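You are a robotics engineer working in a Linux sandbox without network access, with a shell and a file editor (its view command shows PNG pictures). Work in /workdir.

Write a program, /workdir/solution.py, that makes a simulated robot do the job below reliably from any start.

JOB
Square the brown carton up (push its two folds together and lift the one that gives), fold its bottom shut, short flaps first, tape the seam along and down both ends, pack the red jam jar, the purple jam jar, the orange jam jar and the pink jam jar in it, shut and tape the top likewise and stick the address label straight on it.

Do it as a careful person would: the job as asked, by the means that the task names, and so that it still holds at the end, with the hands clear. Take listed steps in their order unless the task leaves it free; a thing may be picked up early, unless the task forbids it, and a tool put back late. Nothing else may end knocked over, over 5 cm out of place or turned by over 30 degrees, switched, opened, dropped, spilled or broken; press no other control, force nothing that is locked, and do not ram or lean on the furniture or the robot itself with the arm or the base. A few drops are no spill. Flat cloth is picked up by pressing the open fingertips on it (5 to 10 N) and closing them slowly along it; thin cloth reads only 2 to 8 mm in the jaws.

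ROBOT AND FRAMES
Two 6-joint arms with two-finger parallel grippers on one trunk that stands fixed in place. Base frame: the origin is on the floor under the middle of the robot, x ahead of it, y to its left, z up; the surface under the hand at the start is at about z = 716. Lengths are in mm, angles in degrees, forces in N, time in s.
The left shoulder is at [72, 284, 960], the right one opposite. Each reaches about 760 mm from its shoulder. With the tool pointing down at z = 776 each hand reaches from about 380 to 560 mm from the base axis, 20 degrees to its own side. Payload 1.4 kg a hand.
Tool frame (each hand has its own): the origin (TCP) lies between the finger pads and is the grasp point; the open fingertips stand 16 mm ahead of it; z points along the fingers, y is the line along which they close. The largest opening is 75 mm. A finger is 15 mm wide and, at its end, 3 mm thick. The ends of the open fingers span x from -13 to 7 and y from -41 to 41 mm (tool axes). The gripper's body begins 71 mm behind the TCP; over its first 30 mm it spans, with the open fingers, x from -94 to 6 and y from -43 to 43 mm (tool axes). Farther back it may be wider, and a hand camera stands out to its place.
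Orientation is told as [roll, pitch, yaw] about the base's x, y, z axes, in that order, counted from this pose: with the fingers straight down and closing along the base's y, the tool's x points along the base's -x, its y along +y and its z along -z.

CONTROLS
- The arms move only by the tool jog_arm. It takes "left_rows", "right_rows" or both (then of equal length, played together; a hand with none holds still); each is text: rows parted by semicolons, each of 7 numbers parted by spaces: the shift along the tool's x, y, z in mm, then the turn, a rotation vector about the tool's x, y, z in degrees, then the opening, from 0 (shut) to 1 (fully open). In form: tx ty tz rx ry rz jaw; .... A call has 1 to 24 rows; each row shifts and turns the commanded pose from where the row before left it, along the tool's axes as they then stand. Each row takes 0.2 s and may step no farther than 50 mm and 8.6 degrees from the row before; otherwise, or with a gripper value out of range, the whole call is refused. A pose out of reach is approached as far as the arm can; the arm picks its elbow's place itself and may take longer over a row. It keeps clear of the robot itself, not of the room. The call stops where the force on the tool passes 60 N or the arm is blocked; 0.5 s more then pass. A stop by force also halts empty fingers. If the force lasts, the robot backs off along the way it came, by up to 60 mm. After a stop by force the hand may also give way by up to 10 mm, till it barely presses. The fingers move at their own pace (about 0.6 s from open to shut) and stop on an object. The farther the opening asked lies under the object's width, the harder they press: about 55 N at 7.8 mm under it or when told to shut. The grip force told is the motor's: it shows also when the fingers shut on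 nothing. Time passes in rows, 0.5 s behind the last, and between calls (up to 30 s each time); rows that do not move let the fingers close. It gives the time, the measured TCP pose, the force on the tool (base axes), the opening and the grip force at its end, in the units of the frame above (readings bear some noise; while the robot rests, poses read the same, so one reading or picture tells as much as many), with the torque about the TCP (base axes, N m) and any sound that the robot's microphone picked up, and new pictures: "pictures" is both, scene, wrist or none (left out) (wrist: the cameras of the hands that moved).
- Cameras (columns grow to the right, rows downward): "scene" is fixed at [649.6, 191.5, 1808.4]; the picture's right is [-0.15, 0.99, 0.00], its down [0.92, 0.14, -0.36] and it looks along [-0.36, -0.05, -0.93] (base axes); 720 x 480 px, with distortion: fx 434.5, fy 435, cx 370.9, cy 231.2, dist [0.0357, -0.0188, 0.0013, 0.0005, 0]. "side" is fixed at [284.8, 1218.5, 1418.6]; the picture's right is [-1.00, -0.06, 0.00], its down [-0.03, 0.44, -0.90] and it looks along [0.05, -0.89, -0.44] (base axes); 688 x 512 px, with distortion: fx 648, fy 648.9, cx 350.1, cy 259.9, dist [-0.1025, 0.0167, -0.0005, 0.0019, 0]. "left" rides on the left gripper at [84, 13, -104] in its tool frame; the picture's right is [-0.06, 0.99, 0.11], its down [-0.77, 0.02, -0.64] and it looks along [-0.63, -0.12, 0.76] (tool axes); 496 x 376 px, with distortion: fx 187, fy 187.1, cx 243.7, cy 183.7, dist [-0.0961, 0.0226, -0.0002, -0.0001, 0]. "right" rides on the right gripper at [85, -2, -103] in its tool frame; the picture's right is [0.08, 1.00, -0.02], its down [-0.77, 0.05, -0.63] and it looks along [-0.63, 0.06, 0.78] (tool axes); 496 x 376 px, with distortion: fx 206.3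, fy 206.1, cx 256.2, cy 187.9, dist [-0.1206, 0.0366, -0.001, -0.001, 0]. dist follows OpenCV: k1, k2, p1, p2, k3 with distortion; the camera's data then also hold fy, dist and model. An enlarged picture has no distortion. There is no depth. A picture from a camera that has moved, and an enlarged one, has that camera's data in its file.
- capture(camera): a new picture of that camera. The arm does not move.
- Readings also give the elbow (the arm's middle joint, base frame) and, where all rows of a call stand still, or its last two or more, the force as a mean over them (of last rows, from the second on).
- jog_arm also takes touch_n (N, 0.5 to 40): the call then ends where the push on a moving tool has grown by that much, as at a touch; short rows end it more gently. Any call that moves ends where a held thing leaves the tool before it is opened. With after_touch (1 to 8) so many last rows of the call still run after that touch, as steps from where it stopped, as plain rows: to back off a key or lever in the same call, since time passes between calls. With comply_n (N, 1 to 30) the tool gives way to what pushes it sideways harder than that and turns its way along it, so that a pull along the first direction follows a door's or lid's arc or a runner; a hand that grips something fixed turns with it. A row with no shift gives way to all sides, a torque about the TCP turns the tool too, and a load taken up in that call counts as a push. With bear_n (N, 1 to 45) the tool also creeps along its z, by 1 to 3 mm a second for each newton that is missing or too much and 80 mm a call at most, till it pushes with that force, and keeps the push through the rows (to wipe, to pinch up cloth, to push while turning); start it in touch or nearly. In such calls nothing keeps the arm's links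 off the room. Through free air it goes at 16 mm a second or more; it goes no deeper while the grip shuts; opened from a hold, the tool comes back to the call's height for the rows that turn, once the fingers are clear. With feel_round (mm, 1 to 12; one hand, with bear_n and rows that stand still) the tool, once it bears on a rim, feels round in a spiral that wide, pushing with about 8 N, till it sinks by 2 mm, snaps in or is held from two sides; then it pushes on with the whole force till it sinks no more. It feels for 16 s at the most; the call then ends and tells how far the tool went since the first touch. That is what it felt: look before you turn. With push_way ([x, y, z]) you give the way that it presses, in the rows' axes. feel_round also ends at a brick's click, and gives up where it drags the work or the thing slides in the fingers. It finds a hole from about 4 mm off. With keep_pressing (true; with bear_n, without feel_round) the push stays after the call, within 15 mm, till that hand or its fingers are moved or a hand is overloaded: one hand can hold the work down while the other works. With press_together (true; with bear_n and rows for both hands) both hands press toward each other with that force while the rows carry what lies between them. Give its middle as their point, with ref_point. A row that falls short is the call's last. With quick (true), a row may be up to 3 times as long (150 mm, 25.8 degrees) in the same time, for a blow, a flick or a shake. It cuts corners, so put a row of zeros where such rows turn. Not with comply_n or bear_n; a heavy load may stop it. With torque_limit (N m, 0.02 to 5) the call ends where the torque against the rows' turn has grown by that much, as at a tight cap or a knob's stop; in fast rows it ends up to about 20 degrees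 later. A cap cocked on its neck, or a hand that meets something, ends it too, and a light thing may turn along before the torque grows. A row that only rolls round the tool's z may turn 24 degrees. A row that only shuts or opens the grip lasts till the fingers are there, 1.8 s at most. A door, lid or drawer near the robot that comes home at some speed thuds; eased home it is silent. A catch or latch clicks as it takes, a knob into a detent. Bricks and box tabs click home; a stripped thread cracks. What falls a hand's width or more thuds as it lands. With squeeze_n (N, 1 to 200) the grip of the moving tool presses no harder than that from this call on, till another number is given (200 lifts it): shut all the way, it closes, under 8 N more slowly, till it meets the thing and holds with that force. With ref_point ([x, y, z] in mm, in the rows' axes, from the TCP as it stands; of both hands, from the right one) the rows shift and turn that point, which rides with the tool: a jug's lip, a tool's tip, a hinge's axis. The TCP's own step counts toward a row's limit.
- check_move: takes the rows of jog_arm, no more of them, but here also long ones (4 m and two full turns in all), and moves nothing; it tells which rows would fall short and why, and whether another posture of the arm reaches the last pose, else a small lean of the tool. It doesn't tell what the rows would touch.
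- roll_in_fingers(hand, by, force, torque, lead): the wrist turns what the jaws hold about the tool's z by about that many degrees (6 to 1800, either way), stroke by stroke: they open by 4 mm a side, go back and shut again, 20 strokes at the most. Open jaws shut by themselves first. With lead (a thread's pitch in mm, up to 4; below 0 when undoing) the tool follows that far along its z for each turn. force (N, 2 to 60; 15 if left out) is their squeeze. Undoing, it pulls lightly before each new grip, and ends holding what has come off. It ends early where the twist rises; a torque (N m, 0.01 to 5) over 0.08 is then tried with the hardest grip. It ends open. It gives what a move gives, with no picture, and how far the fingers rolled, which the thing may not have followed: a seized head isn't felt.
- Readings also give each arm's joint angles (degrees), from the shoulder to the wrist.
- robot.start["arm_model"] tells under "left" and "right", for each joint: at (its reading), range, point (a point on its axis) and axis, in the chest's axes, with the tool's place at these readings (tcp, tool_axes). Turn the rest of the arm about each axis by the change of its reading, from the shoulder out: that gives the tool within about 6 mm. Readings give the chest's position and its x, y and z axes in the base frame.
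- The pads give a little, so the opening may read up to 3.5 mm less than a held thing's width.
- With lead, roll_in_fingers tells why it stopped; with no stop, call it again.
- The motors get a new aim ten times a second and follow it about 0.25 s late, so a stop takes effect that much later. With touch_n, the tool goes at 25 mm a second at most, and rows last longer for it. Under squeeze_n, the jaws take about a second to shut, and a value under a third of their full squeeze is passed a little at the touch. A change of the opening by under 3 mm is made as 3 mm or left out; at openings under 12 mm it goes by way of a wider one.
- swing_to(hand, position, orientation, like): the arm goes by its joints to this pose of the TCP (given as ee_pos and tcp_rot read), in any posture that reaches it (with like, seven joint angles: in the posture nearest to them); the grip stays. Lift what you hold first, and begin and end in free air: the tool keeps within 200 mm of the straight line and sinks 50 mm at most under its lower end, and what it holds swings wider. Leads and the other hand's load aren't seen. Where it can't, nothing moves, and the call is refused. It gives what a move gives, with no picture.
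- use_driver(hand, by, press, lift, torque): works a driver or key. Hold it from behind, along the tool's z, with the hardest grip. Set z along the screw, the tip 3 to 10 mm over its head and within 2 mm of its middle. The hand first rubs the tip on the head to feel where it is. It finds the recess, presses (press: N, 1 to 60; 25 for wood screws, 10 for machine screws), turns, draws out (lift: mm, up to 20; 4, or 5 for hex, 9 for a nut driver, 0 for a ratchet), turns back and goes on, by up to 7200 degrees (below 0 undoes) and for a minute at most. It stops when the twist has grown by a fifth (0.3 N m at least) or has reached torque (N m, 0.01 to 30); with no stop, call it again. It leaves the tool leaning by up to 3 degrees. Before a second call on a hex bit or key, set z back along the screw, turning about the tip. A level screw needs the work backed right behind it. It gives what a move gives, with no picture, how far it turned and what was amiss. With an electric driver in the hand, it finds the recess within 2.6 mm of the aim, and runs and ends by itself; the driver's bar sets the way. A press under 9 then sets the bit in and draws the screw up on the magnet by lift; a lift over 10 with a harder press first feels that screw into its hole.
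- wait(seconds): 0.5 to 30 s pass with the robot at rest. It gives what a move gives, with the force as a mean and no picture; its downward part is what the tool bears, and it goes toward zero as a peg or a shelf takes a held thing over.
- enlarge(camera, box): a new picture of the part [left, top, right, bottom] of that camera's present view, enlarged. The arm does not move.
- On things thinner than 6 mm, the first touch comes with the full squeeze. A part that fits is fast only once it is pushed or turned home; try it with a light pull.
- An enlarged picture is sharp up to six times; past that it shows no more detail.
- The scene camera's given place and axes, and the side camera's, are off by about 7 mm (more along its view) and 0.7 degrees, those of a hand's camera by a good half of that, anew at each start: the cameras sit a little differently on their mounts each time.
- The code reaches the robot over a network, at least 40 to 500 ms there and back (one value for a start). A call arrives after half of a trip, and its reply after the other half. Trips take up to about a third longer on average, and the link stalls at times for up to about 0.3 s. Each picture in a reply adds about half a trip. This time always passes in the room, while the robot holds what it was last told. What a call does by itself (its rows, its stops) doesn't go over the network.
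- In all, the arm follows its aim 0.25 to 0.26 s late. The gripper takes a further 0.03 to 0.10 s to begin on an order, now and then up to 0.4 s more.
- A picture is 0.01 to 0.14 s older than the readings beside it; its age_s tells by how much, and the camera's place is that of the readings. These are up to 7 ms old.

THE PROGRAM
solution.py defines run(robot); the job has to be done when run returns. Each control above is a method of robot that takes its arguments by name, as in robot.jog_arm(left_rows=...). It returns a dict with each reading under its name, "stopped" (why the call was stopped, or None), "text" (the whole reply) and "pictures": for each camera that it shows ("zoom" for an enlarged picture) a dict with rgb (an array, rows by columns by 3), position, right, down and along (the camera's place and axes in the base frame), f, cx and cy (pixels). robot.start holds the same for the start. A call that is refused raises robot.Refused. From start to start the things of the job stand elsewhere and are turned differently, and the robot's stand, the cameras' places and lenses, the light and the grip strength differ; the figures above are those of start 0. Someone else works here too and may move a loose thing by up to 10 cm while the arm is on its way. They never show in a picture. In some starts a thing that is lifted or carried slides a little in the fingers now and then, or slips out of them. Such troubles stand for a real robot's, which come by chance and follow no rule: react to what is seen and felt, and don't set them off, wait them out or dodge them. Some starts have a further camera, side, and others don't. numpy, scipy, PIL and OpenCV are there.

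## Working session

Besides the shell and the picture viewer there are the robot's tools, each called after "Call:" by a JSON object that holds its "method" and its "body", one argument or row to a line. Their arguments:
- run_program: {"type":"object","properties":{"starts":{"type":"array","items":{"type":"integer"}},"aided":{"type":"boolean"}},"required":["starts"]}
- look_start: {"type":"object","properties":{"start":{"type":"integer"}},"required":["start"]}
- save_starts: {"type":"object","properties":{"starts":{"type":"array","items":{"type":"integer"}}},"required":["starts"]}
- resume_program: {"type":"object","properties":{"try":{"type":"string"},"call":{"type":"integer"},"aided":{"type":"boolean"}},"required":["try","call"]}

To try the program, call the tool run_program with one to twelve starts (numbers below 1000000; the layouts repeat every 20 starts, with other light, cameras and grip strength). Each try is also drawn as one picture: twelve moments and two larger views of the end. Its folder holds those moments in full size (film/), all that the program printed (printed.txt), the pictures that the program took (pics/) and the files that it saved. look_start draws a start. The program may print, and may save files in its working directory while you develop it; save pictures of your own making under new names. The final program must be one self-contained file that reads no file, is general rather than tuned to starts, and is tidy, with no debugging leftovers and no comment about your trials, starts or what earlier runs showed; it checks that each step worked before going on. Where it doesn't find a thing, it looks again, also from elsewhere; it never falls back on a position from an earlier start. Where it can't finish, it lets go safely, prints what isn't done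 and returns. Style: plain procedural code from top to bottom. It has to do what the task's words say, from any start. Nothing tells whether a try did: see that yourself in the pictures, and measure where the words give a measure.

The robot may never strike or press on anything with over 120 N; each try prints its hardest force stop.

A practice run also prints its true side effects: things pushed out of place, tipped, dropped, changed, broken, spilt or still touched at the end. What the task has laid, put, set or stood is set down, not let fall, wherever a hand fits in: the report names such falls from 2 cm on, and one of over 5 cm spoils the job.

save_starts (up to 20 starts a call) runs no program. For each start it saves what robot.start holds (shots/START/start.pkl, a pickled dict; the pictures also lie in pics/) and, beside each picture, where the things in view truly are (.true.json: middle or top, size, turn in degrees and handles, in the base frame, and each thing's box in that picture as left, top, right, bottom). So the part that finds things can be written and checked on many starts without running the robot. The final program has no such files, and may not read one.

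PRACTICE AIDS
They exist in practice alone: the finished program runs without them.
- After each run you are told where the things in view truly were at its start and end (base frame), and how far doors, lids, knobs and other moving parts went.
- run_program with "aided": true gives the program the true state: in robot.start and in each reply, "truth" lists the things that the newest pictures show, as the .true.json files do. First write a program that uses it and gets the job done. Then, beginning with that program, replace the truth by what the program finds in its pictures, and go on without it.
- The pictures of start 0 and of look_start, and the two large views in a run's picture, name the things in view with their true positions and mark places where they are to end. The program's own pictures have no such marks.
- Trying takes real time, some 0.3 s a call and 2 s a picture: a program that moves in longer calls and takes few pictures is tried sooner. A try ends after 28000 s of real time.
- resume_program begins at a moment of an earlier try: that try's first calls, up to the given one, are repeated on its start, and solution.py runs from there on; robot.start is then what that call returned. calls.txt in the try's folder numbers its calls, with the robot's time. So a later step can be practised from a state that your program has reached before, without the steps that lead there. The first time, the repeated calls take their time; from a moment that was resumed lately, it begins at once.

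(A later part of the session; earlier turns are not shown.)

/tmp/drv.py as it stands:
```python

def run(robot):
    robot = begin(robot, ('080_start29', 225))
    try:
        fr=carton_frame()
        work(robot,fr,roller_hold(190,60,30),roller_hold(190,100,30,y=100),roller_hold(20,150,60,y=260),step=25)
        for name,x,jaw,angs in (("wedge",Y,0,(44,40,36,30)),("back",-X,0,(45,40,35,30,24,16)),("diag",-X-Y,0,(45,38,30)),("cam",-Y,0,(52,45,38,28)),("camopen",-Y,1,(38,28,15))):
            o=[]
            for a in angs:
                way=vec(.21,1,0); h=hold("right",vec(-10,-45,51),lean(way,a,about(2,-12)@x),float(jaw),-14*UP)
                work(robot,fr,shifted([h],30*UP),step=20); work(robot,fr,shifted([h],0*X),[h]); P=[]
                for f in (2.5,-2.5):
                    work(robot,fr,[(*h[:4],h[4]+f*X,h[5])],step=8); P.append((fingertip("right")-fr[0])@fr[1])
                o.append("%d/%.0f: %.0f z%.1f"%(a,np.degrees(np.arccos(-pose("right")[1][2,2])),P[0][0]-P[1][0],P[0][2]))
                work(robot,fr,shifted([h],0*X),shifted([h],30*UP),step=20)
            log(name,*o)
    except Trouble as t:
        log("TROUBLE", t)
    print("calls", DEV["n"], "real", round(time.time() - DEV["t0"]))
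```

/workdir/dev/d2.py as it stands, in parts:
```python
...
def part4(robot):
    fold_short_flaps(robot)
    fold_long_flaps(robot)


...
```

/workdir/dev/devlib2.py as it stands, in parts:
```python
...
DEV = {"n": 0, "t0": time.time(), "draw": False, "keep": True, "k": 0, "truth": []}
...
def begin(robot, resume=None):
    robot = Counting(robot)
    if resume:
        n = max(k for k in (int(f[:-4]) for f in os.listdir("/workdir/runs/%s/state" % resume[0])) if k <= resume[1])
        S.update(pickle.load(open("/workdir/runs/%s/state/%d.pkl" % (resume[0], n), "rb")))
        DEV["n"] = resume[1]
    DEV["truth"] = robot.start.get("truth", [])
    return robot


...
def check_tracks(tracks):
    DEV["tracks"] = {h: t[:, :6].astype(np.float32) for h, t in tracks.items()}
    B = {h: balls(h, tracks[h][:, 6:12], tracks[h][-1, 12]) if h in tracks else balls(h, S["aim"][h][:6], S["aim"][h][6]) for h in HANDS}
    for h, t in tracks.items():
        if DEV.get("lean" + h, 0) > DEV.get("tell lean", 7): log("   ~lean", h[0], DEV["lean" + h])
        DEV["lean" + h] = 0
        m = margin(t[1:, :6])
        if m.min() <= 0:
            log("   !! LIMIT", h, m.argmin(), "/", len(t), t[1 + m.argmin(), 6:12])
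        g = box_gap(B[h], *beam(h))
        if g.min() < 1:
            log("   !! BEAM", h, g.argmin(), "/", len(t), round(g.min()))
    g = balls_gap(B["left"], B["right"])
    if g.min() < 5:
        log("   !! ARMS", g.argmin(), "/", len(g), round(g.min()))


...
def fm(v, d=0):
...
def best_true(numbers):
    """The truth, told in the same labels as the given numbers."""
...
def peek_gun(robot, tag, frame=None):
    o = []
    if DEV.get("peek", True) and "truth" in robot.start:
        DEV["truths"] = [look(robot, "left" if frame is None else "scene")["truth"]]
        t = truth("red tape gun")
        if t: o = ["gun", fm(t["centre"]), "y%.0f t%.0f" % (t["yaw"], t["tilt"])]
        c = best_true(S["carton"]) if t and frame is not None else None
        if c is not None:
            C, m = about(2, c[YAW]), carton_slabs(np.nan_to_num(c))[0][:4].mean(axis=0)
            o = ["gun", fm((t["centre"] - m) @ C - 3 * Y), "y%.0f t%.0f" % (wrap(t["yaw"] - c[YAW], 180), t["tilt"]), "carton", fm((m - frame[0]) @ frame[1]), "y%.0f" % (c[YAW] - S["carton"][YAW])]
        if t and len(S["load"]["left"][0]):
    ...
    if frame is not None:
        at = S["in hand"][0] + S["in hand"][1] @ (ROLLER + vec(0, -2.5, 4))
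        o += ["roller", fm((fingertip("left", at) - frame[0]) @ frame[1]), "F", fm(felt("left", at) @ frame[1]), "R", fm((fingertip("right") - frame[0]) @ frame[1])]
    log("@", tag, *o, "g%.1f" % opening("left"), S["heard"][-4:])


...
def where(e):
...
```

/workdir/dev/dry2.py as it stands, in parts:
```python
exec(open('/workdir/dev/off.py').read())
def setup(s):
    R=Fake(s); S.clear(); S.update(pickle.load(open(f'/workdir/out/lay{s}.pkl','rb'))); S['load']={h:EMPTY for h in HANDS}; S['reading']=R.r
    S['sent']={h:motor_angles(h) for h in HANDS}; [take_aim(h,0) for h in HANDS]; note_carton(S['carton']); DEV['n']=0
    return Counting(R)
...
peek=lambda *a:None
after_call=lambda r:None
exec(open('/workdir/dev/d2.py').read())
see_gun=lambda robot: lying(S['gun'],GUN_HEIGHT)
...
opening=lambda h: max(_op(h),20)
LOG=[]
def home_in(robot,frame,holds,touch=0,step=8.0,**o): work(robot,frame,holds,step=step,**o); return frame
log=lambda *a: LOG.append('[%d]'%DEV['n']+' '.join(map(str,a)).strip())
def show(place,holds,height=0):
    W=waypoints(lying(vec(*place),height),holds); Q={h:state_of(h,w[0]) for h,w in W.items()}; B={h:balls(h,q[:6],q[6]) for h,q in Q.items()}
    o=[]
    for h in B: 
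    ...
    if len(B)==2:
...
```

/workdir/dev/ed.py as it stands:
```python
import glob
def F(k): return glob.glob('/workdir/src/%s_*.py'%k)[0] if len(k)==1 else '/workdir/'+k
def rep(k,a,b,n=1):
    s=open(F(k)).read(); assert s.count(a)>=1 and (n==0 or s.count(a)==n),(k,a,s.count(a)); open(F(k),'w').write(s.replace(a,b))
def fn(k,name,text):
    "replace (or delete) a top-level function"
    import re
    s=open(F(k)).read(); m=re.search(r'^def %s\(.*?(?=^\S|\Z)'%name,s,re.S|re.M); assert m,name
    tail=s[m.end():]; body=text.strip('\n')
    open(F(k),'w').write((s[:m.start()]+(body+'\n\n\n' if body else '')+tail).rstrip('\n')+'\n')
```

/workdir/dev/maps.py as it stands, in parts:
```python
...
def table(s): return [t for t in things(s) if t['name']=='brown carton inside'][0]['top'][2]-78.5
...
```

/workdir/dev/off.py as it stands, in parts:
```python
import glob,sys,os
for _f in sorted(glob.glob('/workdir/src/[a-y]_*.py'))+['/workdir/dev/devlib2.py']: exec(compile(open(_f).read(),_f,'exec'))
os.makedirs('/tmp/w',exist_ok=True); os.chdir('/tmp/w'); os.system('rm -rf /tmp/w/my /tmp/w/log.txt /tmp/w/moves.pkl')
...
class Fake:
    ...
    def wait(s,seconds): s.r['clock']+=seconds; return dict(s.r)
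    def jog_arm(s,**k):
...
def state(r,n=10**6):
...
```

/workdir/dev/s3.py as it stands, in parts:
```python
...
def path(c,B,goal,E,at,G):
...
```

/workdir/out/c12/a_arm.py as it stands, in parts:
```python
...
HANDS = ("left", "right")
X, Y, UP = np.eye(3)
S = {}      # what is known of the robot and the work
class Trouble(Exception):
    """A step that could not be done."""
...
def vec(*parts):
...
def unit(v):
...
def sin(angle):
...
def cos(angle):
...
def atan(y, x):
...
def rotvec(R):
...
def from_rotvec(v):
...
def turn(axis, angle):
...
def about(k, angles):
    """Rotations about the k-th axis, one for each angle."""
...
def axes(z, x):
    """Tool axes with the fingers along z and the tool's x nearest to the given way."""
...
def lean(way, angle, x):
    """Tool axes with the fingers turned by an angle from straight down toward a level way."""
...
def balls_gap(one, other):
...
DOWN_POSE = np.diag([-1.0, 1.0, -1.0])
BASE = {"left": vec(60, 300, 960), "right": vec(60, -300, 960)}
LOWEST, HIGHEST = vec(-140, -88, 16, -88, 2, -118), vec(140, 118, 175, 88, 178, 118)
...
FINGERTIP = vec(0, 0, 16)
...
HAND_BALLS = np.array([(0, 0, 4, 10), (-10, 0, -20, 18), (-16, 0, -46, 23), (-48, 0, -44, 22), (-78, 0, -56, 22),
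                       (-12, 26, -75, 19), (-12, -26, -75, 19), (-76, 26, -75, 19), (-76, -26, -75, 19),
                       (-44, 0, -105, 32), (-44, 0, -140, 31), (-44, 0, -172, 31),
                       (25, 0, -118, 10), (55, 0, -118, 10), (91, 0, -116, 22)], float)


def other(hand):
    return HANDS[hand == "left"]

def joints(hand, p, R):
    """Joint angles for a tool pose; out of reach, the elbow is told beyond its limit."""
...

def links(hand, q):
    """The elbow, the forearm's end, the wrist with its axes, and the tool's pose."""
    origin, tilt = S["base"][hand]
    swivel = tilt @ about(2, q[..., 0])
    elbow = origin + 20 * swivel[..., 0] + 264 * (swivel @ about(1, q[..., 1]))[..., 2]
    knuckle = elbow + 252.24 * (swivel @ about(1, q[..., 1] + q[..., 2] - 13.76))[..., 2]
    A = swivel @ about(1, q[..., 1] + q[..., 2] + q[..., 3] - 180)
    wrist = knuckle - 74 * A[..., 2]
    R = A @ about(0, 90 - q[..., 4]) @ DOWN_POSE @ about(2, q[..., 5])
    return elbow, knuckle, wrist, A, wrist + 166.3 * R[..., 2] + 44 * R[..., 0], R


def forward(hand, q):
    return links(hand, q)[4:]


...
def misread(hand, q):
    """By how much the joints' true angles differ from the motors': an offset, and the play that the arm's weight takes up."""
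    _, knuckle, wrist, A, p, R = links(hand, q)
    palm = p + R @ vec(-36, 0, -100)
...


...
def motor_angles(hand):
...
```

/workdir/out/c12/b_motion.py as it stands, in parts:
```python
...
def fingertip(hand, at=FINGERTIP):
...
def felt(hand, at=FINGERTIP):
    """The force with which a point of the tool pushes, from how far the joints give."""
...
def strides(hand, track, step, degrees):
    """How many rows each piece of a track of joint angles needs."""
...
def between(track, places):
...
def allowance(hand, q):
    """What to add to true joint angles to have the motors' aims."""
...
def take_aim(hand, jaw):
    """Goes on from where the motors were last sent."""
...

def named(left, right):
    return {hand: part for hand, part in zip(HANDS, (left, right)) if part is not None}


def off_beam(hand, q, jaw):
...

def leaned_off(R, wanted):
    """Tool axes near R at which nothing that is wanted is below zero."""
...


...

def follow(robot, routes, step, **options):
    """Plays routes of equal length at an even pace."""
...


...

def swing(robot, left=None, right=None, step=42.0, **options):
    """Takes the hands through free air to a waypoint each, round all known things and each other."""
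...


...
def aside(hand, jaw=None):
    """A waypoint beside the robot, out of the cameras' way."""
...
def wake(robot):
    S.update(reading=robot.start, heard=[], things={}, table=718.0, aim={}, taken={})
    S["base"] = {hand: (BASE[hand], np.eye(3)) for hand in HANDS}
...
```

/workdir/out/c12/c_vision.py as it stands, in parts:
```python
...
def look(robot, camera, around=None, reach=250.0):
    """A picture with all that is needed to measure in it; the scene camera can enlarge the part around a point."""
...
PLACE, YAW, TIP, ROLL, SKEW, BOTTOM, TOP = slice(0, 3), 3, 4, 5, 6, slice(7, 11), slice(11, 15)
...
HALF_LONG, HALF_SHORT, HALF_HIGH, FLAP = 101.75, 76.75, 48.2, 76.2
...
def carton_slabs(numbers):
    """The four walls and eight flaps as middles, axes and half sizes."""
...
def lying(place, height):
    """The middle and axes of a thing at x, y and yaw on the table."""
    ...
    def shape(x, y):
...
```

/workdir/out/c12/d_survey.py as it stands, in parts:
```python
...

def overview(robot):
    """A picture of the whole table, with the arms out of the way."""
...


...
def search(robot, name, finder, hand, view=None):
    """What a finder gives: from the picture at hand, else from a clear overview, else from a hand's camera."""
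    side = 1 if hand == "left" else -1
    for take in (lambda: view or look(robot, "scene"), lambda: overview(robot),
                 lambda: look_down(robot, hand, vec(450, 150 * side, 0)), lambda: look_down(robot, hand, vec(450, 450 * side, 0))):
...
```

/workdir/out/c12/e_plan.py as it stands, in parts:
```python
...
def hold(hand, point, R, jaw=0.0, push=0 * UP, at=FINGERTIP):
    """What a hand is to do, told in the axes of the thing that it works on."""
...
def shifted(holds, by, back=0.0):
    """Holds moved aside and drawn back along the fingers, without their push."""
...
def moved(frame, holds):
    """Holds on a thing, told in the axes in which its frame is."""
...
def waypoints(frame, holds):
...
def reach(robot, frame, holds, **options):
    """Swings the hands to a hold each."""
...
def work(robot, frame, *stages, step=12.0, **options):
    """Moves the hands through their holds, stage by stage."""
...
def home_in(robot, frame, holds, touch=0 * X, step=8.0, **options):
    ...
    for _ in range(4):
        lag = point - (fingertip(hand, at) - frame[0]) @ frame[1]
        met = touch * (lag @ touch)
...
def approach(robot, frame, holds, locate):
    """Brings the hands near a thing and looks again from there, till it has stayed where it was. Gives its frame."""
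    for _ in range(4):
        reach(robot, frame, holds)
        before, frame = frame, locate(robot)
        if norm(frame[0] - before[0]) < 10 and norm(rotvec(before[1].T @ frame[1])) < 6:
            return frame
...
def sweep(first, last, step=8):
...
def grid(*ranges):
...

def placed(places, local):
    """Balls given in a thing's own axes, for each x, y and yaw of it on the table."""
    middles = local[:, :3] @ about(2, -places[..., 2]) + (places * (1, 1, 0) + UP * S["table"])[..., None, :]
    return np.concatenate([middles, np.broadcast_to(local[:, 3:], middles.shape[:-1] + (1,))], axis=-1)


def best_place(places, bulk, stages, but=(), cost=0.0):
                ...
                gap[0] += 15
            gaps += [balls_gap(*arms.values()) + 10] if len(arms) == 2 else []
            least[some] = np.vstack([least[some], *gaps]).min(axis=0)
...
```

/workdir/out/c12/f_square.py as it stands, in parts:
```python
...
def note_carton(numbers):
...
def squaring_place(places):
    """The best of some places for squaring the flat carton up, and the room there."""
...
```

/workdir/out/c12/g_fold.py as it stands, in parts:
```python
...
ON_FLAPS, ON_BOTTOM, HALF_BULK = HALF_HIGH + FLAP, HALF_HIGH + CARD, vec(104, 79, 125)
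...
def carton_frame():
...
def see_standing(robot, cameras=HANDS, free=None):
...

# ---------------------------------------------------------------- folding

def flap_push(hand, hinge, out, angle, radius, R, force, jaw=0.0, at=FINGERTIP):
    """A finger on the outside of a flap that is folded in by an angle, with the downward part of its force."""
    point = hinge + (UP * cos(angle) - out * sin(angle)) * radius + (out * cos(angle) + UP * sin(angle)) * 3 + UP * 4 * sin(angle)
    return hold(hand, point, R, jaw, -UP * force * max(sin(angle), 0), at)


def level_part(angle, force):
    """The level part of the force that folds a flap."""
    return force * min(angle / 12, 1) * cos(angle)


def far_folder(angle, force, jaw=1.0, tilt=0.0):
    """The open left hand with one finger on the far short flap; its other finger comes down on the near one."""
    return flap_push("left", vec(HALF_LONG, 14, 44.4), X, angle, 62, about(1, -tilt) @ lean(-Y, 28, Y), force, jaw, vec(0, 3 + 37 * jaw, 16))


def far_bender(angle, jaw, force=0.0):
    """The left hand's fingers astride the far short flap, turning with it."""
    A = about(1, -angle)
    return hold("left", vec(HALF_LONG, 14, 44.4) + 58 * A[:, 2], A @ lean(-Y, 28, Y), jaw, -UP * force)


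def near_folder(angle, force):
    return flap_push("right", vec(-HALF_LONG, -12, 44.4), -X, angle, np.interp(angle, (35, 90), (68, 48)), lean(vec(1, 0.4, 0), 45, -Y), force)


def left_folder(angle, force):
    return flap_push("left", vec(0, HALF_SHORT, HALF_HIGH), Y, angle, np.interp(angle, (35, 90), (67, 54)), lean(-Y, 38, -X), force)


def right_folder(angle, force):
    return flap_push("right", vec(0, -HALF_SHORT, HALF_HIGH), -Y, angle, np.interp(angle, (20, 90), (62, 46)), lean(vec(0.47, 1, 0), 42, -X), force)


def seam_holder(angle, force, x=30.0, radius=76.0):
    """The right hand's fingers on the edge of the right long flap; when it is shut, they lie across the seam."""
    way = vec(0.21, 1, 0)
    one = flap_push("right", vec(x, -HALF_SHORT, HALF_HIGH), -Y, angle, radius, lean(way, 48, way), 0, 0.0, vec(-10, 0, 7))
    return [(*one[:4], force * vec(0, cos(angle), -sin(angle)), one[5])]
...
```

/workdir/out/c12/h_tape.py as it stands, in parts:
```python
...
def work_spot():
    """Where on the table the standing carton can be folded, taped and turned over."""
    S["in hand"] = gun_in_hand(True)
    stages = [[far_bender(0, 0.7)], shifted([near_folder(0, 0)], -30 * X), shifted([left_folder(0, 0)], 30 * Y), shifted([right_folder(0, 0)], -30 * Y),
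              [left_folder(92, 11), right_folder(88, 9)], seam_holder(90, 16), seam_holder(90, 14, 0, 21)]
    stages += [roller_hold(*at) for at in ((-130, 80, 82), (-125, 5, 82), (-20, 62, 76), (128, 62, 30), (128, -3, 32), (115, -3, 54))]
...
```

```bash
cd /workdir && cat > /tmp/t1.txt <<'E'
g,m=squaring_place(grid(np.arange(420, 540, 10), np.arange(-90, 240, 10), np.arange(-110, -69, 5)))
S["spot"],m2=work_spot()
LOG.append("sq"+fm(g)+"%.0f spot"%m+fm(S["spot"])+"%.0f"%m2+" gun"+fm(S["gun"]))
E
dev/dr /tmp/t1.txt > /tmp/before.txt
cat > /tmp/e.py <<'E'
import sys; sys.path.insert(0,'/workdir/dev')
from ed import *
rep('a','''(25, 0, -118, 10), (55, 0, -118, 10), (91, 0, -116, 22)], float)
''','''(25, 0, -118, 10), (55, 0, -118, 10), (91, 0, -116, 22)], float)
WRIST_BALLS = np.array([(68, 0, -4, 32), (67, 0, 20, 32), (27, 0, 60, 32), (0, 0, 74, 46)], float)
FOREARM_BALLS = np.array([(10, 0, 35, 38), (10, 0, 70, 33), (0, 0, 125, 39), (0, 40, 195, 40), (0, -40, 195, 40), (-48, 26, 233, 47), (-48, -26, 233, 47)], float)
ARM = slice(-15, None)      # those of a hand's balls that cover its arm
''')
fn('a','links','''
def links(hand, q):
    """The elbow, and the places and axes of the forearm's end, the wrist and the tool."""
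    origin, tilt = S["base"][hand]
    swivel = tilt @ about(2, q[..., 0])
    elbow = origin + 20 * swivel[..., 0] + 264 * (swivel @ about(1, q[..., 1]))[..., 2]
    F = swivel @ about(1, q[..., 1] + q[..., 2] - 180)
    knuckle, A = elbow + F @ vec(60, 0, -245), F @ about(1, q[..., 3])
    wrist = knuckle - 74 * A[..., 2]
    R = A @ about(0, 90 - q[..., 4]) @ DOWN_POSE @ about(2, q[..., 5])
    return elbow, (knuckle, F), (wrist, A), (wrist + 166.3 * R[..., 2] + 44 * R[..., 0], R)
''')
rep('a','return links(hand, q)[4:]','return links(hand, q)[3]')
fn('a','balls','''
def carried(origin, A, local):
    """Balls (x, y, z, radius) given in a frame, told in the room's axes."""
    middles = origin[..., None, :] + local[:, :3] @ np.swapaxes(A, -1, -2)
    return np.concatenate([middles, np.broadcast_to(local[:, 3:], middles.shape[:-1] + (1,))], axis=-1)


def balls(hand, q, jaw=0.0):
    """Balls that cover a hand, what it holds, and its arm."""
    elbow, forearm, wrist, tool = links(hand, q)
    spread = vec(0, 37 * jaw, 0, 0)
    parts = [carried(*tool, np.vstack([HAND_BALLS[:4] + spread, HAND_BALLS[:4] - spread, HAND_BALLS[4:], S["load"][hand][0]])),
             carried(*wrist, WRIST_BALLS), carried(*forearm, FOREARM_BALLS)]
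    parts += [carried(elbow + t * (BASE[hand] - elbow), np.eye(3), vec(0, 0, 0, 44)[None]) for t in (0.2, 0.4, 0.6, 0.8)]
    return np.concatenate(parts, axis=-2)
''')
rep('a','_, knuckle, wrist, A, p, R = links(hand, q)','_, (knuckle, _), (wrist, A), (p, R) = links(hand, q)')
fn('e','placed','''
def placed(places, local):
    """Balls given in a thing's own axes, for each x, y and yaw of it on the table."""
    return carried(places * (1, 1, 0) + UP * S["table"], about(2, places[..., 2]), local)
''')
fn('b','play','''
def in_rows(tracks):
    """Tracks cut into steps that fit a row, each with the motors' aims put before it."""
    full = {}
    for hand, track in tracks.items():
        track = np.vstack([S["aim"][hand], track])
        motors = np.clip(track[:, :6] + allowance(hand, track[:, :6]), LOWEST, HIGHEST)
        full[hand] = np.column_stack([np.vstack([S["sent"][hand], motors[1:]]), track])
    counts = np.ceil(np.max([strides(hand, track, 48, 8.3) for hand, track in full.items()], axis=0) + 1e-6)
    places = np.concatenate([i + np.arange(1, n + 1) / n for i, n in enumerate(counts)])
    check_tracks(full)  #DEV
    return {hand: between(track, places) for hand, track in full.items()}


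def play(robot, tracks, or_less=False):
    """Plays tracks of true joint angles and openings."""
    while min(map(len, tracks.values())):
        tracks = in_rows(tracks)
        done, stop = send(robot, {hand: np.array_split(track, math.ceil(len(track) / 24))[0] for hand, track in tracks.items()})
        if stop and not or_less:
            raise Trouble(stop)
        if stop:
            return
        tracks = {hand: track[done:, 6:] for hand, track in tracks.items()}
''')
fn('b','send','''
def send(robot, tracks):
    """Makes one call and keeps count of where the motors were sent. Tells how many rows ran, and what hindered them by more than a little."""
    rows = {}
    for hand, track in tracks.items():
        p, R = forward(hand, np.vstack([S["sent"][hand], track[:, :6]]))
        steps = [(*(p[i + 1] - p[i]) @ R[i], *rotvec(R[i].T @ R[i + 1]), jaw) for i, jaw in enumerate(track[:, 12])]
        rows[hand + "_rows"] = ";".join(" ".join("%.4f" % number for number in step) for step in steps)
    S["reading"] = reply = robot.jog_arm(**rows)
    S["heard"] += re.findall(r"\\w+", reply.get("heard") or "")
    short = {hand: reply[key] for hand in HANDS for key in reply if key.startswith(hand + " hand out of reach")}
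    stop = reply["stopped"] or ""
    row = re.search(r"row (\\d+)", stop or " ".join(short.values()))
    for hand, track in tracks.items():
        track = track[:max(int(row.group(1)), 1)] if row else track
        (a, b), (A, B) = forward(hand, np.vstack([S["sent"][hand], track[:, :6]])[-2:])
        S["sent"][hand], S["aim"][hand] = np.split(track[-1], [6])
        missing = re.search(r"short by ([\\d.]+) mm and ([\\d.]+)", short.get(hand, ""))
        if missing:
            length, angle = map(float, missing.groups())
            S["sent"][hand] = joints(hand, b + unit(a - b) * length, B @ turn(rotvec(B.T @ A), angle))
            stop = stop or short[hand] * (length > 14 or angle > 8)
        if "measured one" in stop:
            S["sent"][hand] = motor_angles(hand)
        if missing or stop:
            S["unsure"].add(hand)
            take_aim(hand, track[-1, 12])
    after_call(reply)  #DEV
    return len(track), stop
''')
rep('b','''def named(left''','''def renew_aim(robot, hand):
    """Tells an arm in free air its whole pose, since after a stop the count of its steps is no longer exact."""
    (origin, tilt), (p, R) = S["base"][hand], forward(hand, S["sent"][hand])
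    orientation = Rotation.from_matrix(tilt.T @ R @ DOWN_POSE).as_euler("xyz", degrees=True)
    try:
        S["reading"] = robot.swing_to(hand=hand, position=(BASE[hand] + (p - origin) @ tilt).tolist(), orientation=orientation.tolist(),
                                      like=S["reading"][hand + "_joint angles"])
        S["unsure"].discard(hand)
    except robot.Refused as refusal:
        print("The %s arm keeps its count for now: %s" % (hand, refusal))


def named(left''')
rep('b','''def leaned_off(''','''def arms_gap(postures):
    """The room between the arms as their control reckons it; it lets the hands themselves come close."""
    one, two = (balls(hand, q + allowance(hand, q), jaw) - (*S["base"][hand][0] - BASE[hand], 0) for hand, q, jaw in postures)
    return np.minimum(balls_gap(one[..., ARM, :], two), balls_gap(one, two[..., ARM, :]))


def leaned_off(''')
fn('b','state_of','''
def state_of(hand, way, beside=None):
    """Joint angles and opening for a waypoint (position, axes, opening); an opening of None stays as it is.
    The tool leans about its fingertips where it has to, to keep off the beam and off the other arm in a given state."""
    jaw = S["aim"][hand][6] if way[2] is None else way[2]

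    def solved(R):
        return np.clip(joints(hand, way[0] + (way[1] - R) @ FINGERTIP, R), LOWEST - 4, HIGHEST + 4)

    def wanted(R):
        q = solved(R)
        if beside is None or hand in S["taken"]:
            return off_beam(hand, q, jaw)[:, None]
        return np.column_stack([off_beam(hand, q, jaw), arms_gap([(hand, q, jaw), (other(hand), beside[:6], beside[6])]) / 2 - 7])

    DEV["hand"] = hand  #DEV
    return np.r_[solved(leaned_off(way[1], wanted)), jaw]
''')
fn('b','move','''
def move(robot, left=None, right=None, step=15.0, degrees=6.0, or_less=False):
    """Moves the hands together along straight lines through their waypoints."""
    ways = {hand: way if isinstance(way, list) else [way] for hand, way in named(left, right).items()}
    states, starts, tracks = dict(S["aim"]), dict(S["aim"]), {hand: [] for hand in ways}
    for i in range(max(map(len, ways.values()))):
        pairs = {}
        for hand, way in ways.items():
            p, R, jaw = way[min(i, len(way) - 1)]
            pairs[hand] = np.array([starts[hand], state_of(hand, (p, R, starts[hand][6] if jaw is None else jaw))])
            starts[hand] = pairs[hand][1]
        n = math.ceil(max(strides(hand, pair, step, degrees)[0] for hand, pair in pairs.items()) + 1e-6)
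        for k, (hand, pair) in itertools.product(np.arange(1, n + 1) / n, pairs.items()):
            (a, b), (A, B) = forward(hand, pair[:, :6])
            states[hand] = state_of(hand, (a + (b - a) * k, A @ from_rotvec(rotvec(A.T @ B) * k), pair[1, 6]), states[other(hand)])
            tracks[hand].append(states[hand])
    play(robot, tracks, or_less)
''')
fn('b','grip','''
def grip(robot, left=None, right=None):
    play(robot, {hand: [np.r_[S["aim"][hand][:6], jaw]] for hand, jaw in named(left, right).items()})
''')
fn('b','follow','''
def follow(robot, routes, step):
    """Plays routes of equal length at an even pace."""
    spent = np.r_[0, np.cumsum(np.max([strides(h, r, step, 7.5) for h, r in routes.items()], axis=0) + 1e-6)]
    places = np.interp(np.linspace(0, spent[-1], 1 + math.ceil(spent[-1]))[1:], spent, range(len(spent)))
    play(robot, {hand: between(track, places) for hand, track in routes.items()})
    for hand in S["unsure"] & set(routes):
        renew_aim(robot, hand)
''')
rep('b','step=42.0, **options):','step=42.0):')
rep('b',', step, **options)',', step)',2)
rep('b','aim={}, taken={})','aim={}, taken={}, unsure=set())')
rep('e','gaps += [balls_gap(*arms.values()) + 10] if','gaps += [balls_gap(*arms.values()) + 14, arms_gap(stage)] if')
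rep('e','''            return frame
    raise Trouble("the thing does''','''            reach(robot, frame, holds)
            return frame
    raise Trouble("the thing does''')
fn('d','overview','''
def overview(robot, hands=HANDS):
    """A picture of the whole table, with the arms out of the way."""
    swing(robot, **{hand: aside(hand) for hand in hands})
    S["scene"] = look(robot, "scene")
    return S["scene"]
''')
rep('d','lambda: overview(robot),','lambda: overview(robot, [hand]),')
rep('d','else from a clear overview, else from a hand\'s camera.','else with a hand out of the way, else from that hand\'s camera.')
rep('dev/devlib2.py','''        DEV["n"] = resume[1]
''','''        DEV["n"] = resume[1]; S.setdefault("unsure", set()); S.setdefault("taken", {})
''')
rep('dev/devlib2.py','''    if g.min() < 5:
        log("   !! ARMS", g.argmin(), "/", len(g), round(g.min()))''','''    if g.min() < -8:
        log("   !! HANDS", g.argmin(), "/", len(g), round(g.min()))
    g = arms_gap([(h, tracks[h][:, 6:12], tracks[h][-1, 12]) if h in tracks else (h, S["aim"][h][:6], S["aim"][h][6]) for h in HANDS])
    if g.min() < 10:
        log("   !! ARMS", g.argmin(), "/", len(g), round(g.min()))''')
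rep('dev/dry2.py',"S['reading']=R.r\n","S['reading']=R.r; S['unsure']=set(); S['taken']={}\n")
E
python3 /tmp/e.py; dev/dr /tmp/t1.txt > /tmp/after.txt; paste /tmp/before.txt /tmp/after.txt | sed 's/ gun[^\t]*\t[0-9]* / | /'
```

```text
0 2s sq(470,-60,-75)22 spot(400,0,36)21 gun(326,261,-4)	Traceback (most recent call last):
1 2s sq(470,-30,-95)11 spot(410,-40,24)28 |  File "/workdir/dev/dry2.py", line 29, in <module>
2 2s sq(490,100,-110)18 spot(430,10,28)15 |    try: exec(sys.argv[1])
3 2s sq(440,-70,-70)13 spot(390,-40,32)22 |         ~~~~^^^^^^^^^^^^^
4 2s sq(470,-30,-75)30 spot(400,10,28)30 |  File "<string>", line 1, in <module>
5 2s sq(500,160,-90)7 spot(410,60,28)24 |  File "/workdir/src/f_square.py", line 87, in squaring_place
6 2s sq(470,110,-85)13 spot(420,30,28)29 |    return best_place(places, bulk, stages, ("carton",), norm((places - carton_place()) * (1, 1, 3)) / 60)
7 2s sq(480,-30,-95)13 spot(410,-30,24)30 |  File "/workdir/src/e_plan.py", line 125, in best_place
8 2s sq(480,60,-95)18 spot(400,10,28)30 |    least[some] = np.vstack([least[some], *gaps]).min(axis=0)
9 2s sq(480,80,-95)8 spot(420,30,28)28 |                  ~~~~~~~~~^^^^^^^^^^^^^^^^^^^^^^
11 2s sq(460,-80,-75)14 spot(380,-50,36)16 |    return _nx.concatenate(arrs, 0, dtype=dtype, casting=casting)
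12 2s sq(470,-70,-85)12 spot(410,-40,24)28 |           ~~~~~~~~~~~~~~~^^^^^^^^^^^^^^^^^^^^^^^^^^^^^^^^^^^^^^^
13 2s sq(440,130,-85)-8 spot(390,50,36)26 gun(351,285,0)	ValueError: all the input array dimensions except for the concatenation axis must match exactly, but along dimension 1, the array at index 0 has size 60 and the array at index 4 has size 3564
14 2s sq(480,-10,-100)13 spot(430,-20,28)20 gun(477,208,15)	Traceback (most recent call last):
15 2s sq(490,40,-95)28 spot(430,-40,28)16 |  File "/workdir/dev/dry2.py", line 29, in <module>
16 2s sq(470,-10,-95)14 spot(420,-40,28)20 |    try: exec(sys.argv[1])
17 2s sq(460,-20,-85)6 spot(410,-30,24)30 |         ~~~~^^^^^^^^^^^^^
18 2s sq(460,90,-95)-3 spot(400,20,28)30 |  File "<string>", line 1, in <module>
19 2s sq(500,150,-105)12 spot(430,90,28)20 |  File "/workdir/src/f_square.py", line 87, in squaring_place
	    return best_place(places, bulk, stages, ("carton",), norm((places - carton_place()) * (1, 1, 3)) / 60)
	  File "/workdir/src/e_plan.py", line 125, in best_place
	    least[some] = np.vstack([least[some], *gaps]).min(axis=0)
	                  ~~~~~~~~~^^^^^^^^^^^^^^^^^^^^^^
	    return _nx.concatenate(arrs, 0, dtype=dtype, casting=casting)
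	           ~~~~~~~~~~~~~~~^^^^^^^^^^^^^^^^^^^^^^^^^^^^^^^^^^^^^^^
	ValueError: all the input array dimensions except for the concatenation axis must match exactly, but along dimension 1, the array at index 0 has size 60 and the array at index 4 has size 3564
```

```bash
cd /workdir && cat > /tmp/e.py <<'E'
import sys; sys.path.insert(0,'/workdir/dev')
from ed import *
rep('e','arms_gap(stage)]','arms_gap([(hand, q[some], jaw) for hand, q, jaw in stage])]')
s=open(F('g')).read()
s=s[:s.index('# ---------------------------------------------------------------- folding')]+'''# ---------------------------------------------------------------- folding

SHORT_HINGE = 44.4


def flap_push(hand, hinge, out, angle, radius, R, force, jaw=0.0, at=FINGERTIP):
    """A finger on the outside of a flap that is folded in by an angle. It also rubs toward the hinge, which keeps the carton from tipping."""
    along, normal = UP * cos(angle) - out * sin(angle), out * cos(angle) + UP * sin(angle)
    return hold(hand, hinge + along * radius + normal * 3 + UP * 3 * sin(angle), R, jaw, -force * (normal + along * 0.5 * max(cos(angle), 0)), at)


def far_pinch(jaw, force=0.0):
    return hold("left", vec(HALF_LONG, 10, SHORT_HINGE + 58), lean(-Y, 28, Y), jaw, -UP * force)


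def near_folder(angle, force, radius=60):
    return flap_push("right", vec(-HALF_LONG, -14, SHORT_HINGE), -X, angle, radius, lean(vec(1, 0.4, 0), np.interp(angle, (0, 90), (54, 34)), -Y), force)


def far_folder(angle, force):
    """The open left hand with one finger on the far short flap; its other finger comes down on the near one."""
    return flap_push("left", vec(HALF_LONG, 10, SHORT_HINGE), X, angle, 62, lean(-Y, 28, Y), force, 1.0, vec(0, 40, 16))


def both_holder(force):
    return hold("left", vec(0, 10, SHORT_HINGE + 2), lean(-Y, 28, Y), 1.0, -UP * force)


def right_folder(angle, force):
    return flap_push("right", vec(0, -HALF_SHORT, HALF_HIGH), -Y, angle, 60, lean(vec(0.47, 1, 0), np.interp(angle, (10, 90), (56, 37)), -X), force)


def left_folder(angle, force):
    return flap_push("left", vec(0, HALF_SHORT, HALF_HIGH), Y, angle, 60, lean(-Y, np.interp(angle, (0, 80), (50, 36)), -X), force)


def seam_holder(angle, force, x=30.0, radius=76.0):
    """The right hand's fingers on the edge of the right long flap; when it is shut, they lie across the seam."""
    way = vec(0.21, 1, 0)
    one = flap_push("right", vec(x, -HALF_SHORT, HALF_HIGH), -Y, angle, radius, lean(way, 41, way), 0, 0.0, vec(-10, 0, 7))
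    return [(*one[:4], force * vec(0, cos(angle), -sin(angle)), one[5])]


def fold(robot, frame, anchor, folder, angles, force):
    """Folds a flap through some angles while the other hand holds the carton, pushing harder or softer as the finger lags or leads.
    Gives the force that it took."""
    def pair(angle, part=1.0):
        pusher = folder(angle, force * part)
        line = (anchor[1] - pusher[1]) * (1, 1, 0)
        level = line * (pusher[4][:2] @ pusher[4][:2]) / (pusher[4] @ line + 1e-6) * (angle < 90)
        return [(*pusher[:4], pusher[4] * UP + level, pusher[5]), (*anchor[:4], anchor[4] - level, anchor[5])]

    for first, last in zip(angles, angles[1:]):
        stages = [pair(angle, min((angle - angles[0]) / 16, 1)) for angle in sweep(first, last, 4)]
        for _ in range(4):
            work(robot, frame, *stages)
            lag = (lag_of(frame, folder(last, 0)) - lag_of(frame, anchor) * (1, 1, 0)) @ unit(folder(last + 1, 0)[1] - folder(last, 0)[1])
            tell_fold(robot, frame, pair(last), last, force, lag)  #DEV
            force = np.clip(force + lag * (0.08 + 0.2 * sin(last) ** 2), 1, 12)
            stages = [pair(last)]
            if lag < 7:
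                break
        if lag > 15:
            raise Trouble("the flap does not fold")
    return force


def fold_short_flaps(robot):
    """Holds the far short flap while the near one is folded, then folds it too. The open left hand is left holding both down."""
    ready = [far_pinch(0.7)] + shifted([near_folder(0, 0)], -30 * X)
    frame = approach(robot, carton_frame(), shifted(ready, 55 * UP), see_standing)
    work(robot, frame, ready)
    grip(robot, 0.0)
    if opening("left") < 1.0:
        raise Trouble("the flap was missed")
    force = fold(robot, frame, far_pinch(0.0, 6), near_folder, (0, 25, 60, 100), 4.5)
    work(robot, frame, [near_folder(85, force / 2), near_folder(65, 0)], shifted([near_folder(55, 0), near_folder(60, 0, 28)], vec(-6, 0, 8)),
         [near_folder(65, 0, 28), near_folder(75, force, 28), near_folder(90, 2 * force, 28)], step=8)
    peek(robot, "near")  #DEV
    work(robot, frame, [far_pinch(0.0), far_pinch(0.5)], shifted([far_pinch(1.0)], -10 * X), shifted([far_folder(0, 0)], 8 * X), step=6)
    force += fold(robot, frame, near_folder(90, 2 * force, 28), far_folder, (0, 25, 60, 90), force)
    S["carton"][TOP][1::2] = 92
    see_standing(robot, ())
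    work(robot, frame, [both_holder(force * part) for part in (0.6, 0.9)], [near_folder(90, force / 2, 28), near_folder(90, 0, 28)],
         shifted([near_folder(90, 0, 28)], vec(-45, 0, 110)))
    peek(robot, "short", ("scene", "left", "right"))  #DEV
    frame = see_standing(robot, ("right",))
    log("off", fm(lag_of(frame, both_holder(0))))  #DEV
    if abs(lag_of(frame, both_holder(0))[0]) > 16:
        raise Trouble("the fingers are not on both short flaps")
    return moved((-lag_of(frame, both_holder(0)) * (1, 1, 0), np.eye(3)), [both_holder(force)])[0]


def fold_long_flaps(robot, holding):
    """Folds the long flaps over the short ones, which the left hand is holding. The right hand is left holding the seam shut."""
    frame, force = carton_frame(), -0.65 * holding[4][2]
    left_flare, right_flare = np.minimum(S["carton"][TOP][::2], 0)
    reach(robot, frame, shifted([right_folder(right_flare, 0)], vec(0, -30, 45)))
    work(robot, frame, shifted([right_folder(right_flare, 0)], -25 * Y))
    force = fold(robot, frame, holding, right_folder, (right_flare, 20, 55), force)
    leaving = [hold("left", point, holding[2], 1.0) for point in (vec(0, 35, 100), vec(0, 70, 165))]
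    leaving += shifted([left_folder(left_flare, 0)], vec(0, 30, 60)) + shifted([left_folder(left_flare, 0)], 25 * Y)
    work(robot, frame, leaving, [right_folder(angle, force) for angle in (60, 75, 85, 90)], step=15)
    peek(robot, "out")  #DEV
    fold(robot, frame, right_folder(90, force + 6), left_folder, (left_flare, 20, 55, 88), force)
    work(robot, frame, [left_folder(90, force + 5), right_folder(90, force + 3)])
    S["carton"][TOP] = 90
    robot.wait(seconds=6)
    frame = see_standing(robot, ())
    work(robot, frame, *[shifted([right_folder(angle, 0)], UP * (90 - angle) / 3) for angle in (75, 60, 45)])
    S["things"].pop("carton")
    reach(robot, frame, shifted(seam_holder(48, 0), 12 * UP))
    work(robot, frame, *[seam_holder(angle, (angle - 45) / 8) for angle in sweep(50, 90)], seam_holder(90, 16))
    work(robot, frame, [left_folder(90, 0)], shifted([left_folder(90, 0)], vec(0, 60, 70)), step=15)
    note_carton(S["carton"])
    peek(robot, "held", ("scene", "left", "right"))  #DEV
'''
open(F('g'),'w').write(s)
rep('e','''def home_in(''','''def lag_of(frame, one):
    """How far a hand has yet to go to a hold."""
    return one[1] - (fingertip(one[0], one[5]) - frame[0]) @ frame[1]


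def home_in(''')
rep('e','lag = point - (fingertip(hand, at) - frame[0]) @ frame[1]','lag = lag_of(frame, holds[-1])')
rep('k','''    fold_short_flaps(robot)
    fold_long_flaps(robot)
''','''    fold_long_flaps(robot, fold_short_flaps(robot))
''')
rep('dev/d2.py','''    fold_short_flaps(robot)
    fold_long_flaps(robot)
''','''    fold_long_flaps(robot, fold_short_flaps(robot))
''')
rep('h','''[[far_bender(0, 0.7)], shifted([near_folder(0, 0)], -30 * X), shifted([left_folder(0, 0)], 30 * Y), shifted([right_folder(0, 0)], -30 * Y),
              [left_folder(92, 11), right_folder(88, 9)],''','''[[far_pinch(0.7)], shifted([near_folder(0, 0)], -30 * X), shifted([left_folder(0, 0)], 30 * Y), shifted([right_folder(0, 0)], -30 * Y),
              [both_holder(5), near_folder(90, 9, 28)], [left_folder(90, 11), right_folder(90, 9)],''')
rep('h','vec(0, -2.5, 4)','vec(0, -2.5, 2)')
rep('h',', -4)',')',3)
rep('dev/devlib2.py','vec(0, -2.5, 4)','vec(0, -2.5, 2)')
open('/workdir/dev/devlib2.py','a').write('''

def tell_fold(robot, frame, pair, angle, force, lag):
    o = []
    if DEV.get("peek", True) and "truth" in robot.start:
        DEV["truths"] = [look(robot, "scene", frame[0], 220)["truth"]]
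        c = best_true(S["carton"])
        if c is not None:
            C, m = about(2, c[YAW]), carton_slabs(np.nan_to_num(c))[0][:4].mean(axis=0)
            o = [fm(c[TOP]), "at", fm((m - frame[0]) @ frame[1]), "ytrs", fm((c[YAW] - atan(*frame[1][1::-1, 0]), c[4] - 90, c[5], c[6] - 90))] + [one[0][0] + fm((fingertip(one[0], one[5]) - m) @ C) for one in pair]
    log("  fold %d F%.1f lag %.0f" % (angle, force, lag), *o, *["F" + fm(felt(one[0], one[5]) @ frame[1]) for one in pair])
''')
E
python3 /tmp/e.py; dev/dr /tmp/t1.txt > /tmp/after.txt; paste /tmp/before.txt /tmp/after.txt | sed 's/ gun[^\t]*\t[0-9]* / | /'
cat > /tmp/a.txt <<'E'
for pl in ((420,-40,28),(400,100,32)):
  for hs in (shifted([near_folder(0, 0)], -30 * X), shifted([left_folder(-35, 0)], 25 * Y), shifted([right_folder(-35, 0)], -25 * Y),[both_holder(5), near_folder(90, 9, 28)],[both_holder(9), right_folder(55,6)], [left_folder(90, 11), right_folder(90, 9)], seam_holder(90, 16)):
    for H in (ON_FLAPS,ON_BOTTOM):
      show(pl,hs,H)
      if len(hs)==2: print("   ctl",arms_gap([(h,state_of(h,w[0])[:6],w[0][2]) for h,w in waypoints(lying(vec(*pl),H),hs).items()]).round())
E
python3 dev/dry2.py "$(cat /tmp/a.txt)" "[4]"
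```

```text
0 2s sq(470,-60,-75)22 spot(400,0,36)21 | 2s sq(470,-90,-75)23 spot(410,20,36)22 gun(326,261,-4)
1 2s sq(470,-30,-95)11 spot(410,-40,24)28 | 2s sq(490,-70,-70)10 spot(440,-20,28)23 gun(476,178,-3)
2 2s sq(490,100,-110)18 spot(430,10,28)15 | 2s sq(520,70,-70)16 spot(430,0,32)17 gun(529,320,-0)
3 2s sq(440,-70,-70)13 spot(390,-40,32)22 | 2s sq(440,-80,-70)14 spot(400,-20,32)18 gun(347,213,-2)
4 2s sq(470,-30,-75)30 spot(400,10,28)30 | 2s sq(490,-20,-80)30 spot(420,20,32)25 gun(373,246,3)
5 2s sq(500,160,-90)7 spot(410,60,28)24 | 2s sq(500,160,-90)7 spot(420,60,32)29 gun(459,368,1)
6 2s sq(470,110,-85)13 spot(420,30,28)29 | 2s sq(480,110,-85)13 spot(430,30,28)30 gun(466,324,4)
7 2s sq(480,-30,-95)13 spot(410,-30,24)30 | 2s sq(490,-30,-90)13 spot(420,0,24)26 gun(455,195,-5)
8 2s sq(480,60,-95)18 spot(400,10,28)30 | 2s sq(490,60,-95)18 spot(410,50,32)29 gun(458,306,-5)
9 2s sq(480,80,-95)8 spot(420,30,28)28 | 2s sq(490,80,-95)8 spot(430,30,28)29 gun(477,274,6)
10 2s sq(510,190,-80)4 spot(400,130,32)18 | 2s sq(510,190,-80)4 spot(420,120,32)21 gun(390,392,2)
11 2s sq(460,-80,-75)14 spot(380,-50,36)16 | 2s sq(460,-80,-75)14 spot(380,-50,36)14 gun(368,205,-20)
12 2s sq(470,-70,-85)12 spot(410,-40,24)28 | 2s sq(470,-70,-85)12 spot(430,-30,28)21 gun(474,164,-3)
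13 2s sq(440,130,-85)-8 spot(390,50,36)26 | 2s sq(450,130,-85)-8 spot(390,50,40)21 gun(351,285,0)
14 2s sq(480,-10,-100)13 spot(430,-20,28)20 | 2s sq(490,0,-95)12 spot(440,0,28)26 gun(477,208,15)
15 2s sq(490,40,-95)28 spot(430,-40,28)16 | 2s sq(490,40,-95)26 spot(430,-40,28)16 gun(488,294,-2)
16 2s sq(470,-10,-95)14 spot(420,-40,28)20 | 2s sq(470,-10,-95)12 spot(430,10,32)24 gun(469,214,5)
17 2s sq(460,-20,-85)6 spot(410,-30,24)30 | 2s sq(470,-20,-85)5 spot(420,-20,28)22 gun(424,188,2)
18 2s sq(460,90,-95)-3 spot(400,20,28)30 | 2s sq(460,90,-90)-3 spot(420,10,28)27 gun(421,279,2)
19 2s sq(500,150,-105)12 spot(430,90,28)20 | 2s sq(490,170,-95)3 spot(440,80,28)25 gun(483,379,-6)Traceback (most recent call last):
  File "/workdir/dev/dry2.py", line 29, in <module>
    try: exec(sys.argv[1])
         ~~~~^^^^^^^^^^^^^
  File "<string>", line 4, in <module>
  File "/workdir/dev/dry2.py", line 22, in show
    g=box_gap(B[h][:,None],*BEAM); o+=[h[0],fm(Q[h][:6]),'beam %.0f:%d'%(g.min(),g.argmin())]
TypeError: box_gap() missing 1 required positional argument: 'half'
```

```bash
cd /workdir && sed -i 's/box_gap(B\[h\]\[:,None\],\*BEAM)/box_gap(B[h][:,None],*beam(h))/' dev/dry2.py && python3 dev/dry2.py "$(cat /tmp/a.txt)" "[4]" | sed 's/(420, -40, 28)/A/; s/(400, 100, 32)/B/' | tr -d '\n' | sed 's/\([AB]\) /\n\1 /g'; echo
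cat > dev/rs <<'E'
#!/bin/bash
# usage: rs "RUN/START@CALL ..." "statements"
cd /workdir
python3 - "$@" <<'P'
import sys
ms,st=sys.argv[1:3]
M=[]
for m in ms.split():
    r,c=m.replace("/","_start").split("@")
    clock=[float(l.split()[1]) for l in open(f"runs/{r}/calls.txt") if l.split()[0]==c][0]
    M.append((clock,r,int(c)))
body="\n".join("        "+l for l in st.split("\n"))
open('/tmp/drv.py','w').write(f'''

def run(robot):
    robot = begin(robot, min({M!r}, key=lambda m: abs(m[0] - robot.start["clock"]))[1:])
    try:
{body}
    except Trouble as t:
        log("TROUBLE", t, where(t))
    print("calls", DEV["n"], "real", round(time.time() - DEV["t0"]))
''')
print(M)
P
./mk dev/d2.py /tmp/drv.py
E
for s in 20 23 24 25 26 31; do echo $s $(grep -E "=====|@ near" runs/080_start$s/log.txt | sed -n '5,6p' | cut -c1-40); done; grep -h -A3 "===== 4" runs/080_start{20,23,24,25,26,31}/log.txt | grep see | cut -c1-90
```

```text
A r (38,-37,154,10,80,-83) beam 62:33
A r (39,-24,168,-16,81,-83) beam 24:11
A l (-17,-6,134,13,123,-57) beam 74:33
A l (-17,4,143,-7,123,-58) beam 58:18
A r (-1,53,50,82,34,-20) beam 52:33
A r (-1,57,59,70,34,-21) beam 49:33
A l (-42,33,83,43,99,17) beam 66:33 r (38,-1,134,26,82,-80) beam 71:11 arms 53 [ 7 10]   ctl 48.0
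A l (-42,37,93,29,99,17) beam 64:33 r (38,10,143,6,82,-80) beam 51:11 arms 57 [ 7 10]   ctl 52.0
A l (-42,34,84,45,99,17) beam 65:33 r (16,38,75,59,48,-2) beam 62:33 arms 6 [8 1]   ctl 44.0
A l (-42,38,94,30,99,17) beam 63:33 r (16,42,85,44,48,-2) beam 59:33 arms 11 [8 1]   ctl 48.0
A l (-33,26,105,31,102,-64) beam 69:33 r (20,41,77,55,60,-1) beam 60:33 arms 87 [1 0]   ctl 98.0
A l (-33,33,112,16,102,-65) beam 66:33 r (20,45,86,41,60,-1) beam 57:33 arms 91 [0 0]   ctl 103.0
A r (18,50,76,61,61,92) beam 54:33
A r (18,57,82,49,61,92) beam 49:33
B r (62,-11,140,-2,96,-71) beam 71:33
B r (62,1,150,-24,96,-71) beam 18:11
B l (14,-12,136,37,137,-27) beam 73:33
B l (14,-3,147,16,137,-27) beam 45:18
B r (17,53,51,63,35,2) beam 52:33
B r (17,55,63,48,35,2) beam 50:33
B l (-28,11,111,38,103,27) beam 73:33 r (56,18,114,27,88,-68) beam 57:11 arms 47 [ 6 12]   ctl 46.0
B l (-28,18,121,21,103,27) beam 72:33 r (56,26,121,11,89,-68) beam 40:11 arms 50 [ 6 12]   ctl 49.0
B l (-28,12,112,39,103,27) beam 73:33 r (33,48,60,54,52,15) beam 55:33 arms 11 [8 1]   ctl 59.0
B l (-28,19,122,23,103,27) beam 72:33 r (33,51,72,39,52,15) beam 53:33 arms 15 [8 1]   ctl 63.0
B l (-14,9,124,30,108,-51) beam 74:33 r (36,54,56,58,63,13) beam 51:33 arms 77 [0 0]   ctl 118.0
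B l (-14,18,133,12,108,-51) beam 55:18 r (36,57,67,43,63,13) beam 49:33 arms 80 [0 0]   ctl 123.0
B r (34,63,56,64,62,108) beam 45:33
B r (34,67,64,51,62,108) beam 41:334 0s
20 [155] ===== 4 shut and tape the bottom 6 [170] @ near (355,60,840) y36 t90 r-0 sk
23 [146] ===== 4 shut and tape the bottom 5 [161] @ near (345,35,850) y31 t90 r0 sk9
24 [145] ===== 4 shut and tape the bottom 5 [159] @ near (362,85,852) y28 t90 r0 sk9
25 [150] ===== 4 shut and tape the bottom 5 [164] @ near (393,139,848) y25 t90 r0 sk
26 [143] ===== 4 shut and tape the bottom 4 [157] @ near (379,70,848) y23 t90 r-0 sk
31 [145] ===== 4 shut and tape the bottom 4 [159] @ near (329,9,852) y36 t90 r0 sk90
[159] see 3 (355,64,842) y37 t90 r0 sk92 (0,0,0,0)(-28,0,-2,-1) (0.91) sd0.8 ERR (-1,3,2) 
[163] see 3 (356,62,842) y36 t90 r0 sk90 (0,0,0,0)(-28,-2,0,-1) (0.84) sd0.6 ERR (-0,1,2) 
[150] see 3 (343,34,852) y31 t90 r0 sk89 (0,0,0,0)(-35,-2,-0,3) (0.89) sd0.7 ERR (-3,-0,2)
[154] see 3 (345,34,852) y31 t90 r0 sk89 (0,0,0,0)(-35,-2,-0,0) (0.77,0.77) sd0.6 ERR (-1,
[149] see 3 (362,88,854) y27 t90 r0 sk90 (0,0,0,0)(-29,-2,-1,3) (0.71,0.71) sd0.7 ERR (-1,
[153] see 3 (362,88,854) y27 t90 r0 sk89 (0,0,0,0)(-31,-3,-0,2) (0.78,0.78) sd0.6 ERR (-1,
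[154] see 3 (391,138,848) y26 t90 r0 sk88 (0,0,0,0)(-0,-0,-34,1) (0.90) sd0.9 ERR (-1,0,1)
[158] see 3 (393,138,848) y26 t90 r0 sk86 (0,0,0,0)(-1,-0,-33,-2) (0.70,0.70) sd0.7 ERR (1
[147] see 3 (377,70,849) y23 t90 r0 sk87 (0,0,0,0)(0,0,-38,0) (0.77,0.77) sd0.8 ERR (-1,0,
[151] see 3 (378,70,849) y23 t90 r0 sk88 (0,0,0,0)(-1,1,-34,-1) (0.79,0.79) sd0.7 ERR (0,1
[149] see 3 (332,11,853) y36 t90 r0 sk91 (0,0,0,0)(-37,-1,-0,0) (0.93) sd0.5 ERR (-1,0,1) 
[153] see 3 (333,12,853) y36 t90 r0 sk91 (0,0,0,0)(-37,-0,0,-0) (0.77,0.77) sd0.6 ERR (0,1
```

```bash
cd /workdir && sed -i 's/(right_flare, 20, 55), force)/(right_flare, 20, 48), force)/; s/for angle in (60, 75, 85, 90)\]/for angle in (52, 62, 80, 90)]/' src/g_fold.py && dev/rs "080/23@146 080/20@155 080/24@145 080/25@150 080/26@143 080/31@145" 'set_right(robot)
part4(robot)'
```

```text
[(307.2, '080_start23', 146), (298.2, '080_start20', 155), (309.8, '080_start24', 145), (312.6, '080_start25', 150), (269.4, '080_start26', 143), (288.7, '080_start31', 145)]
```

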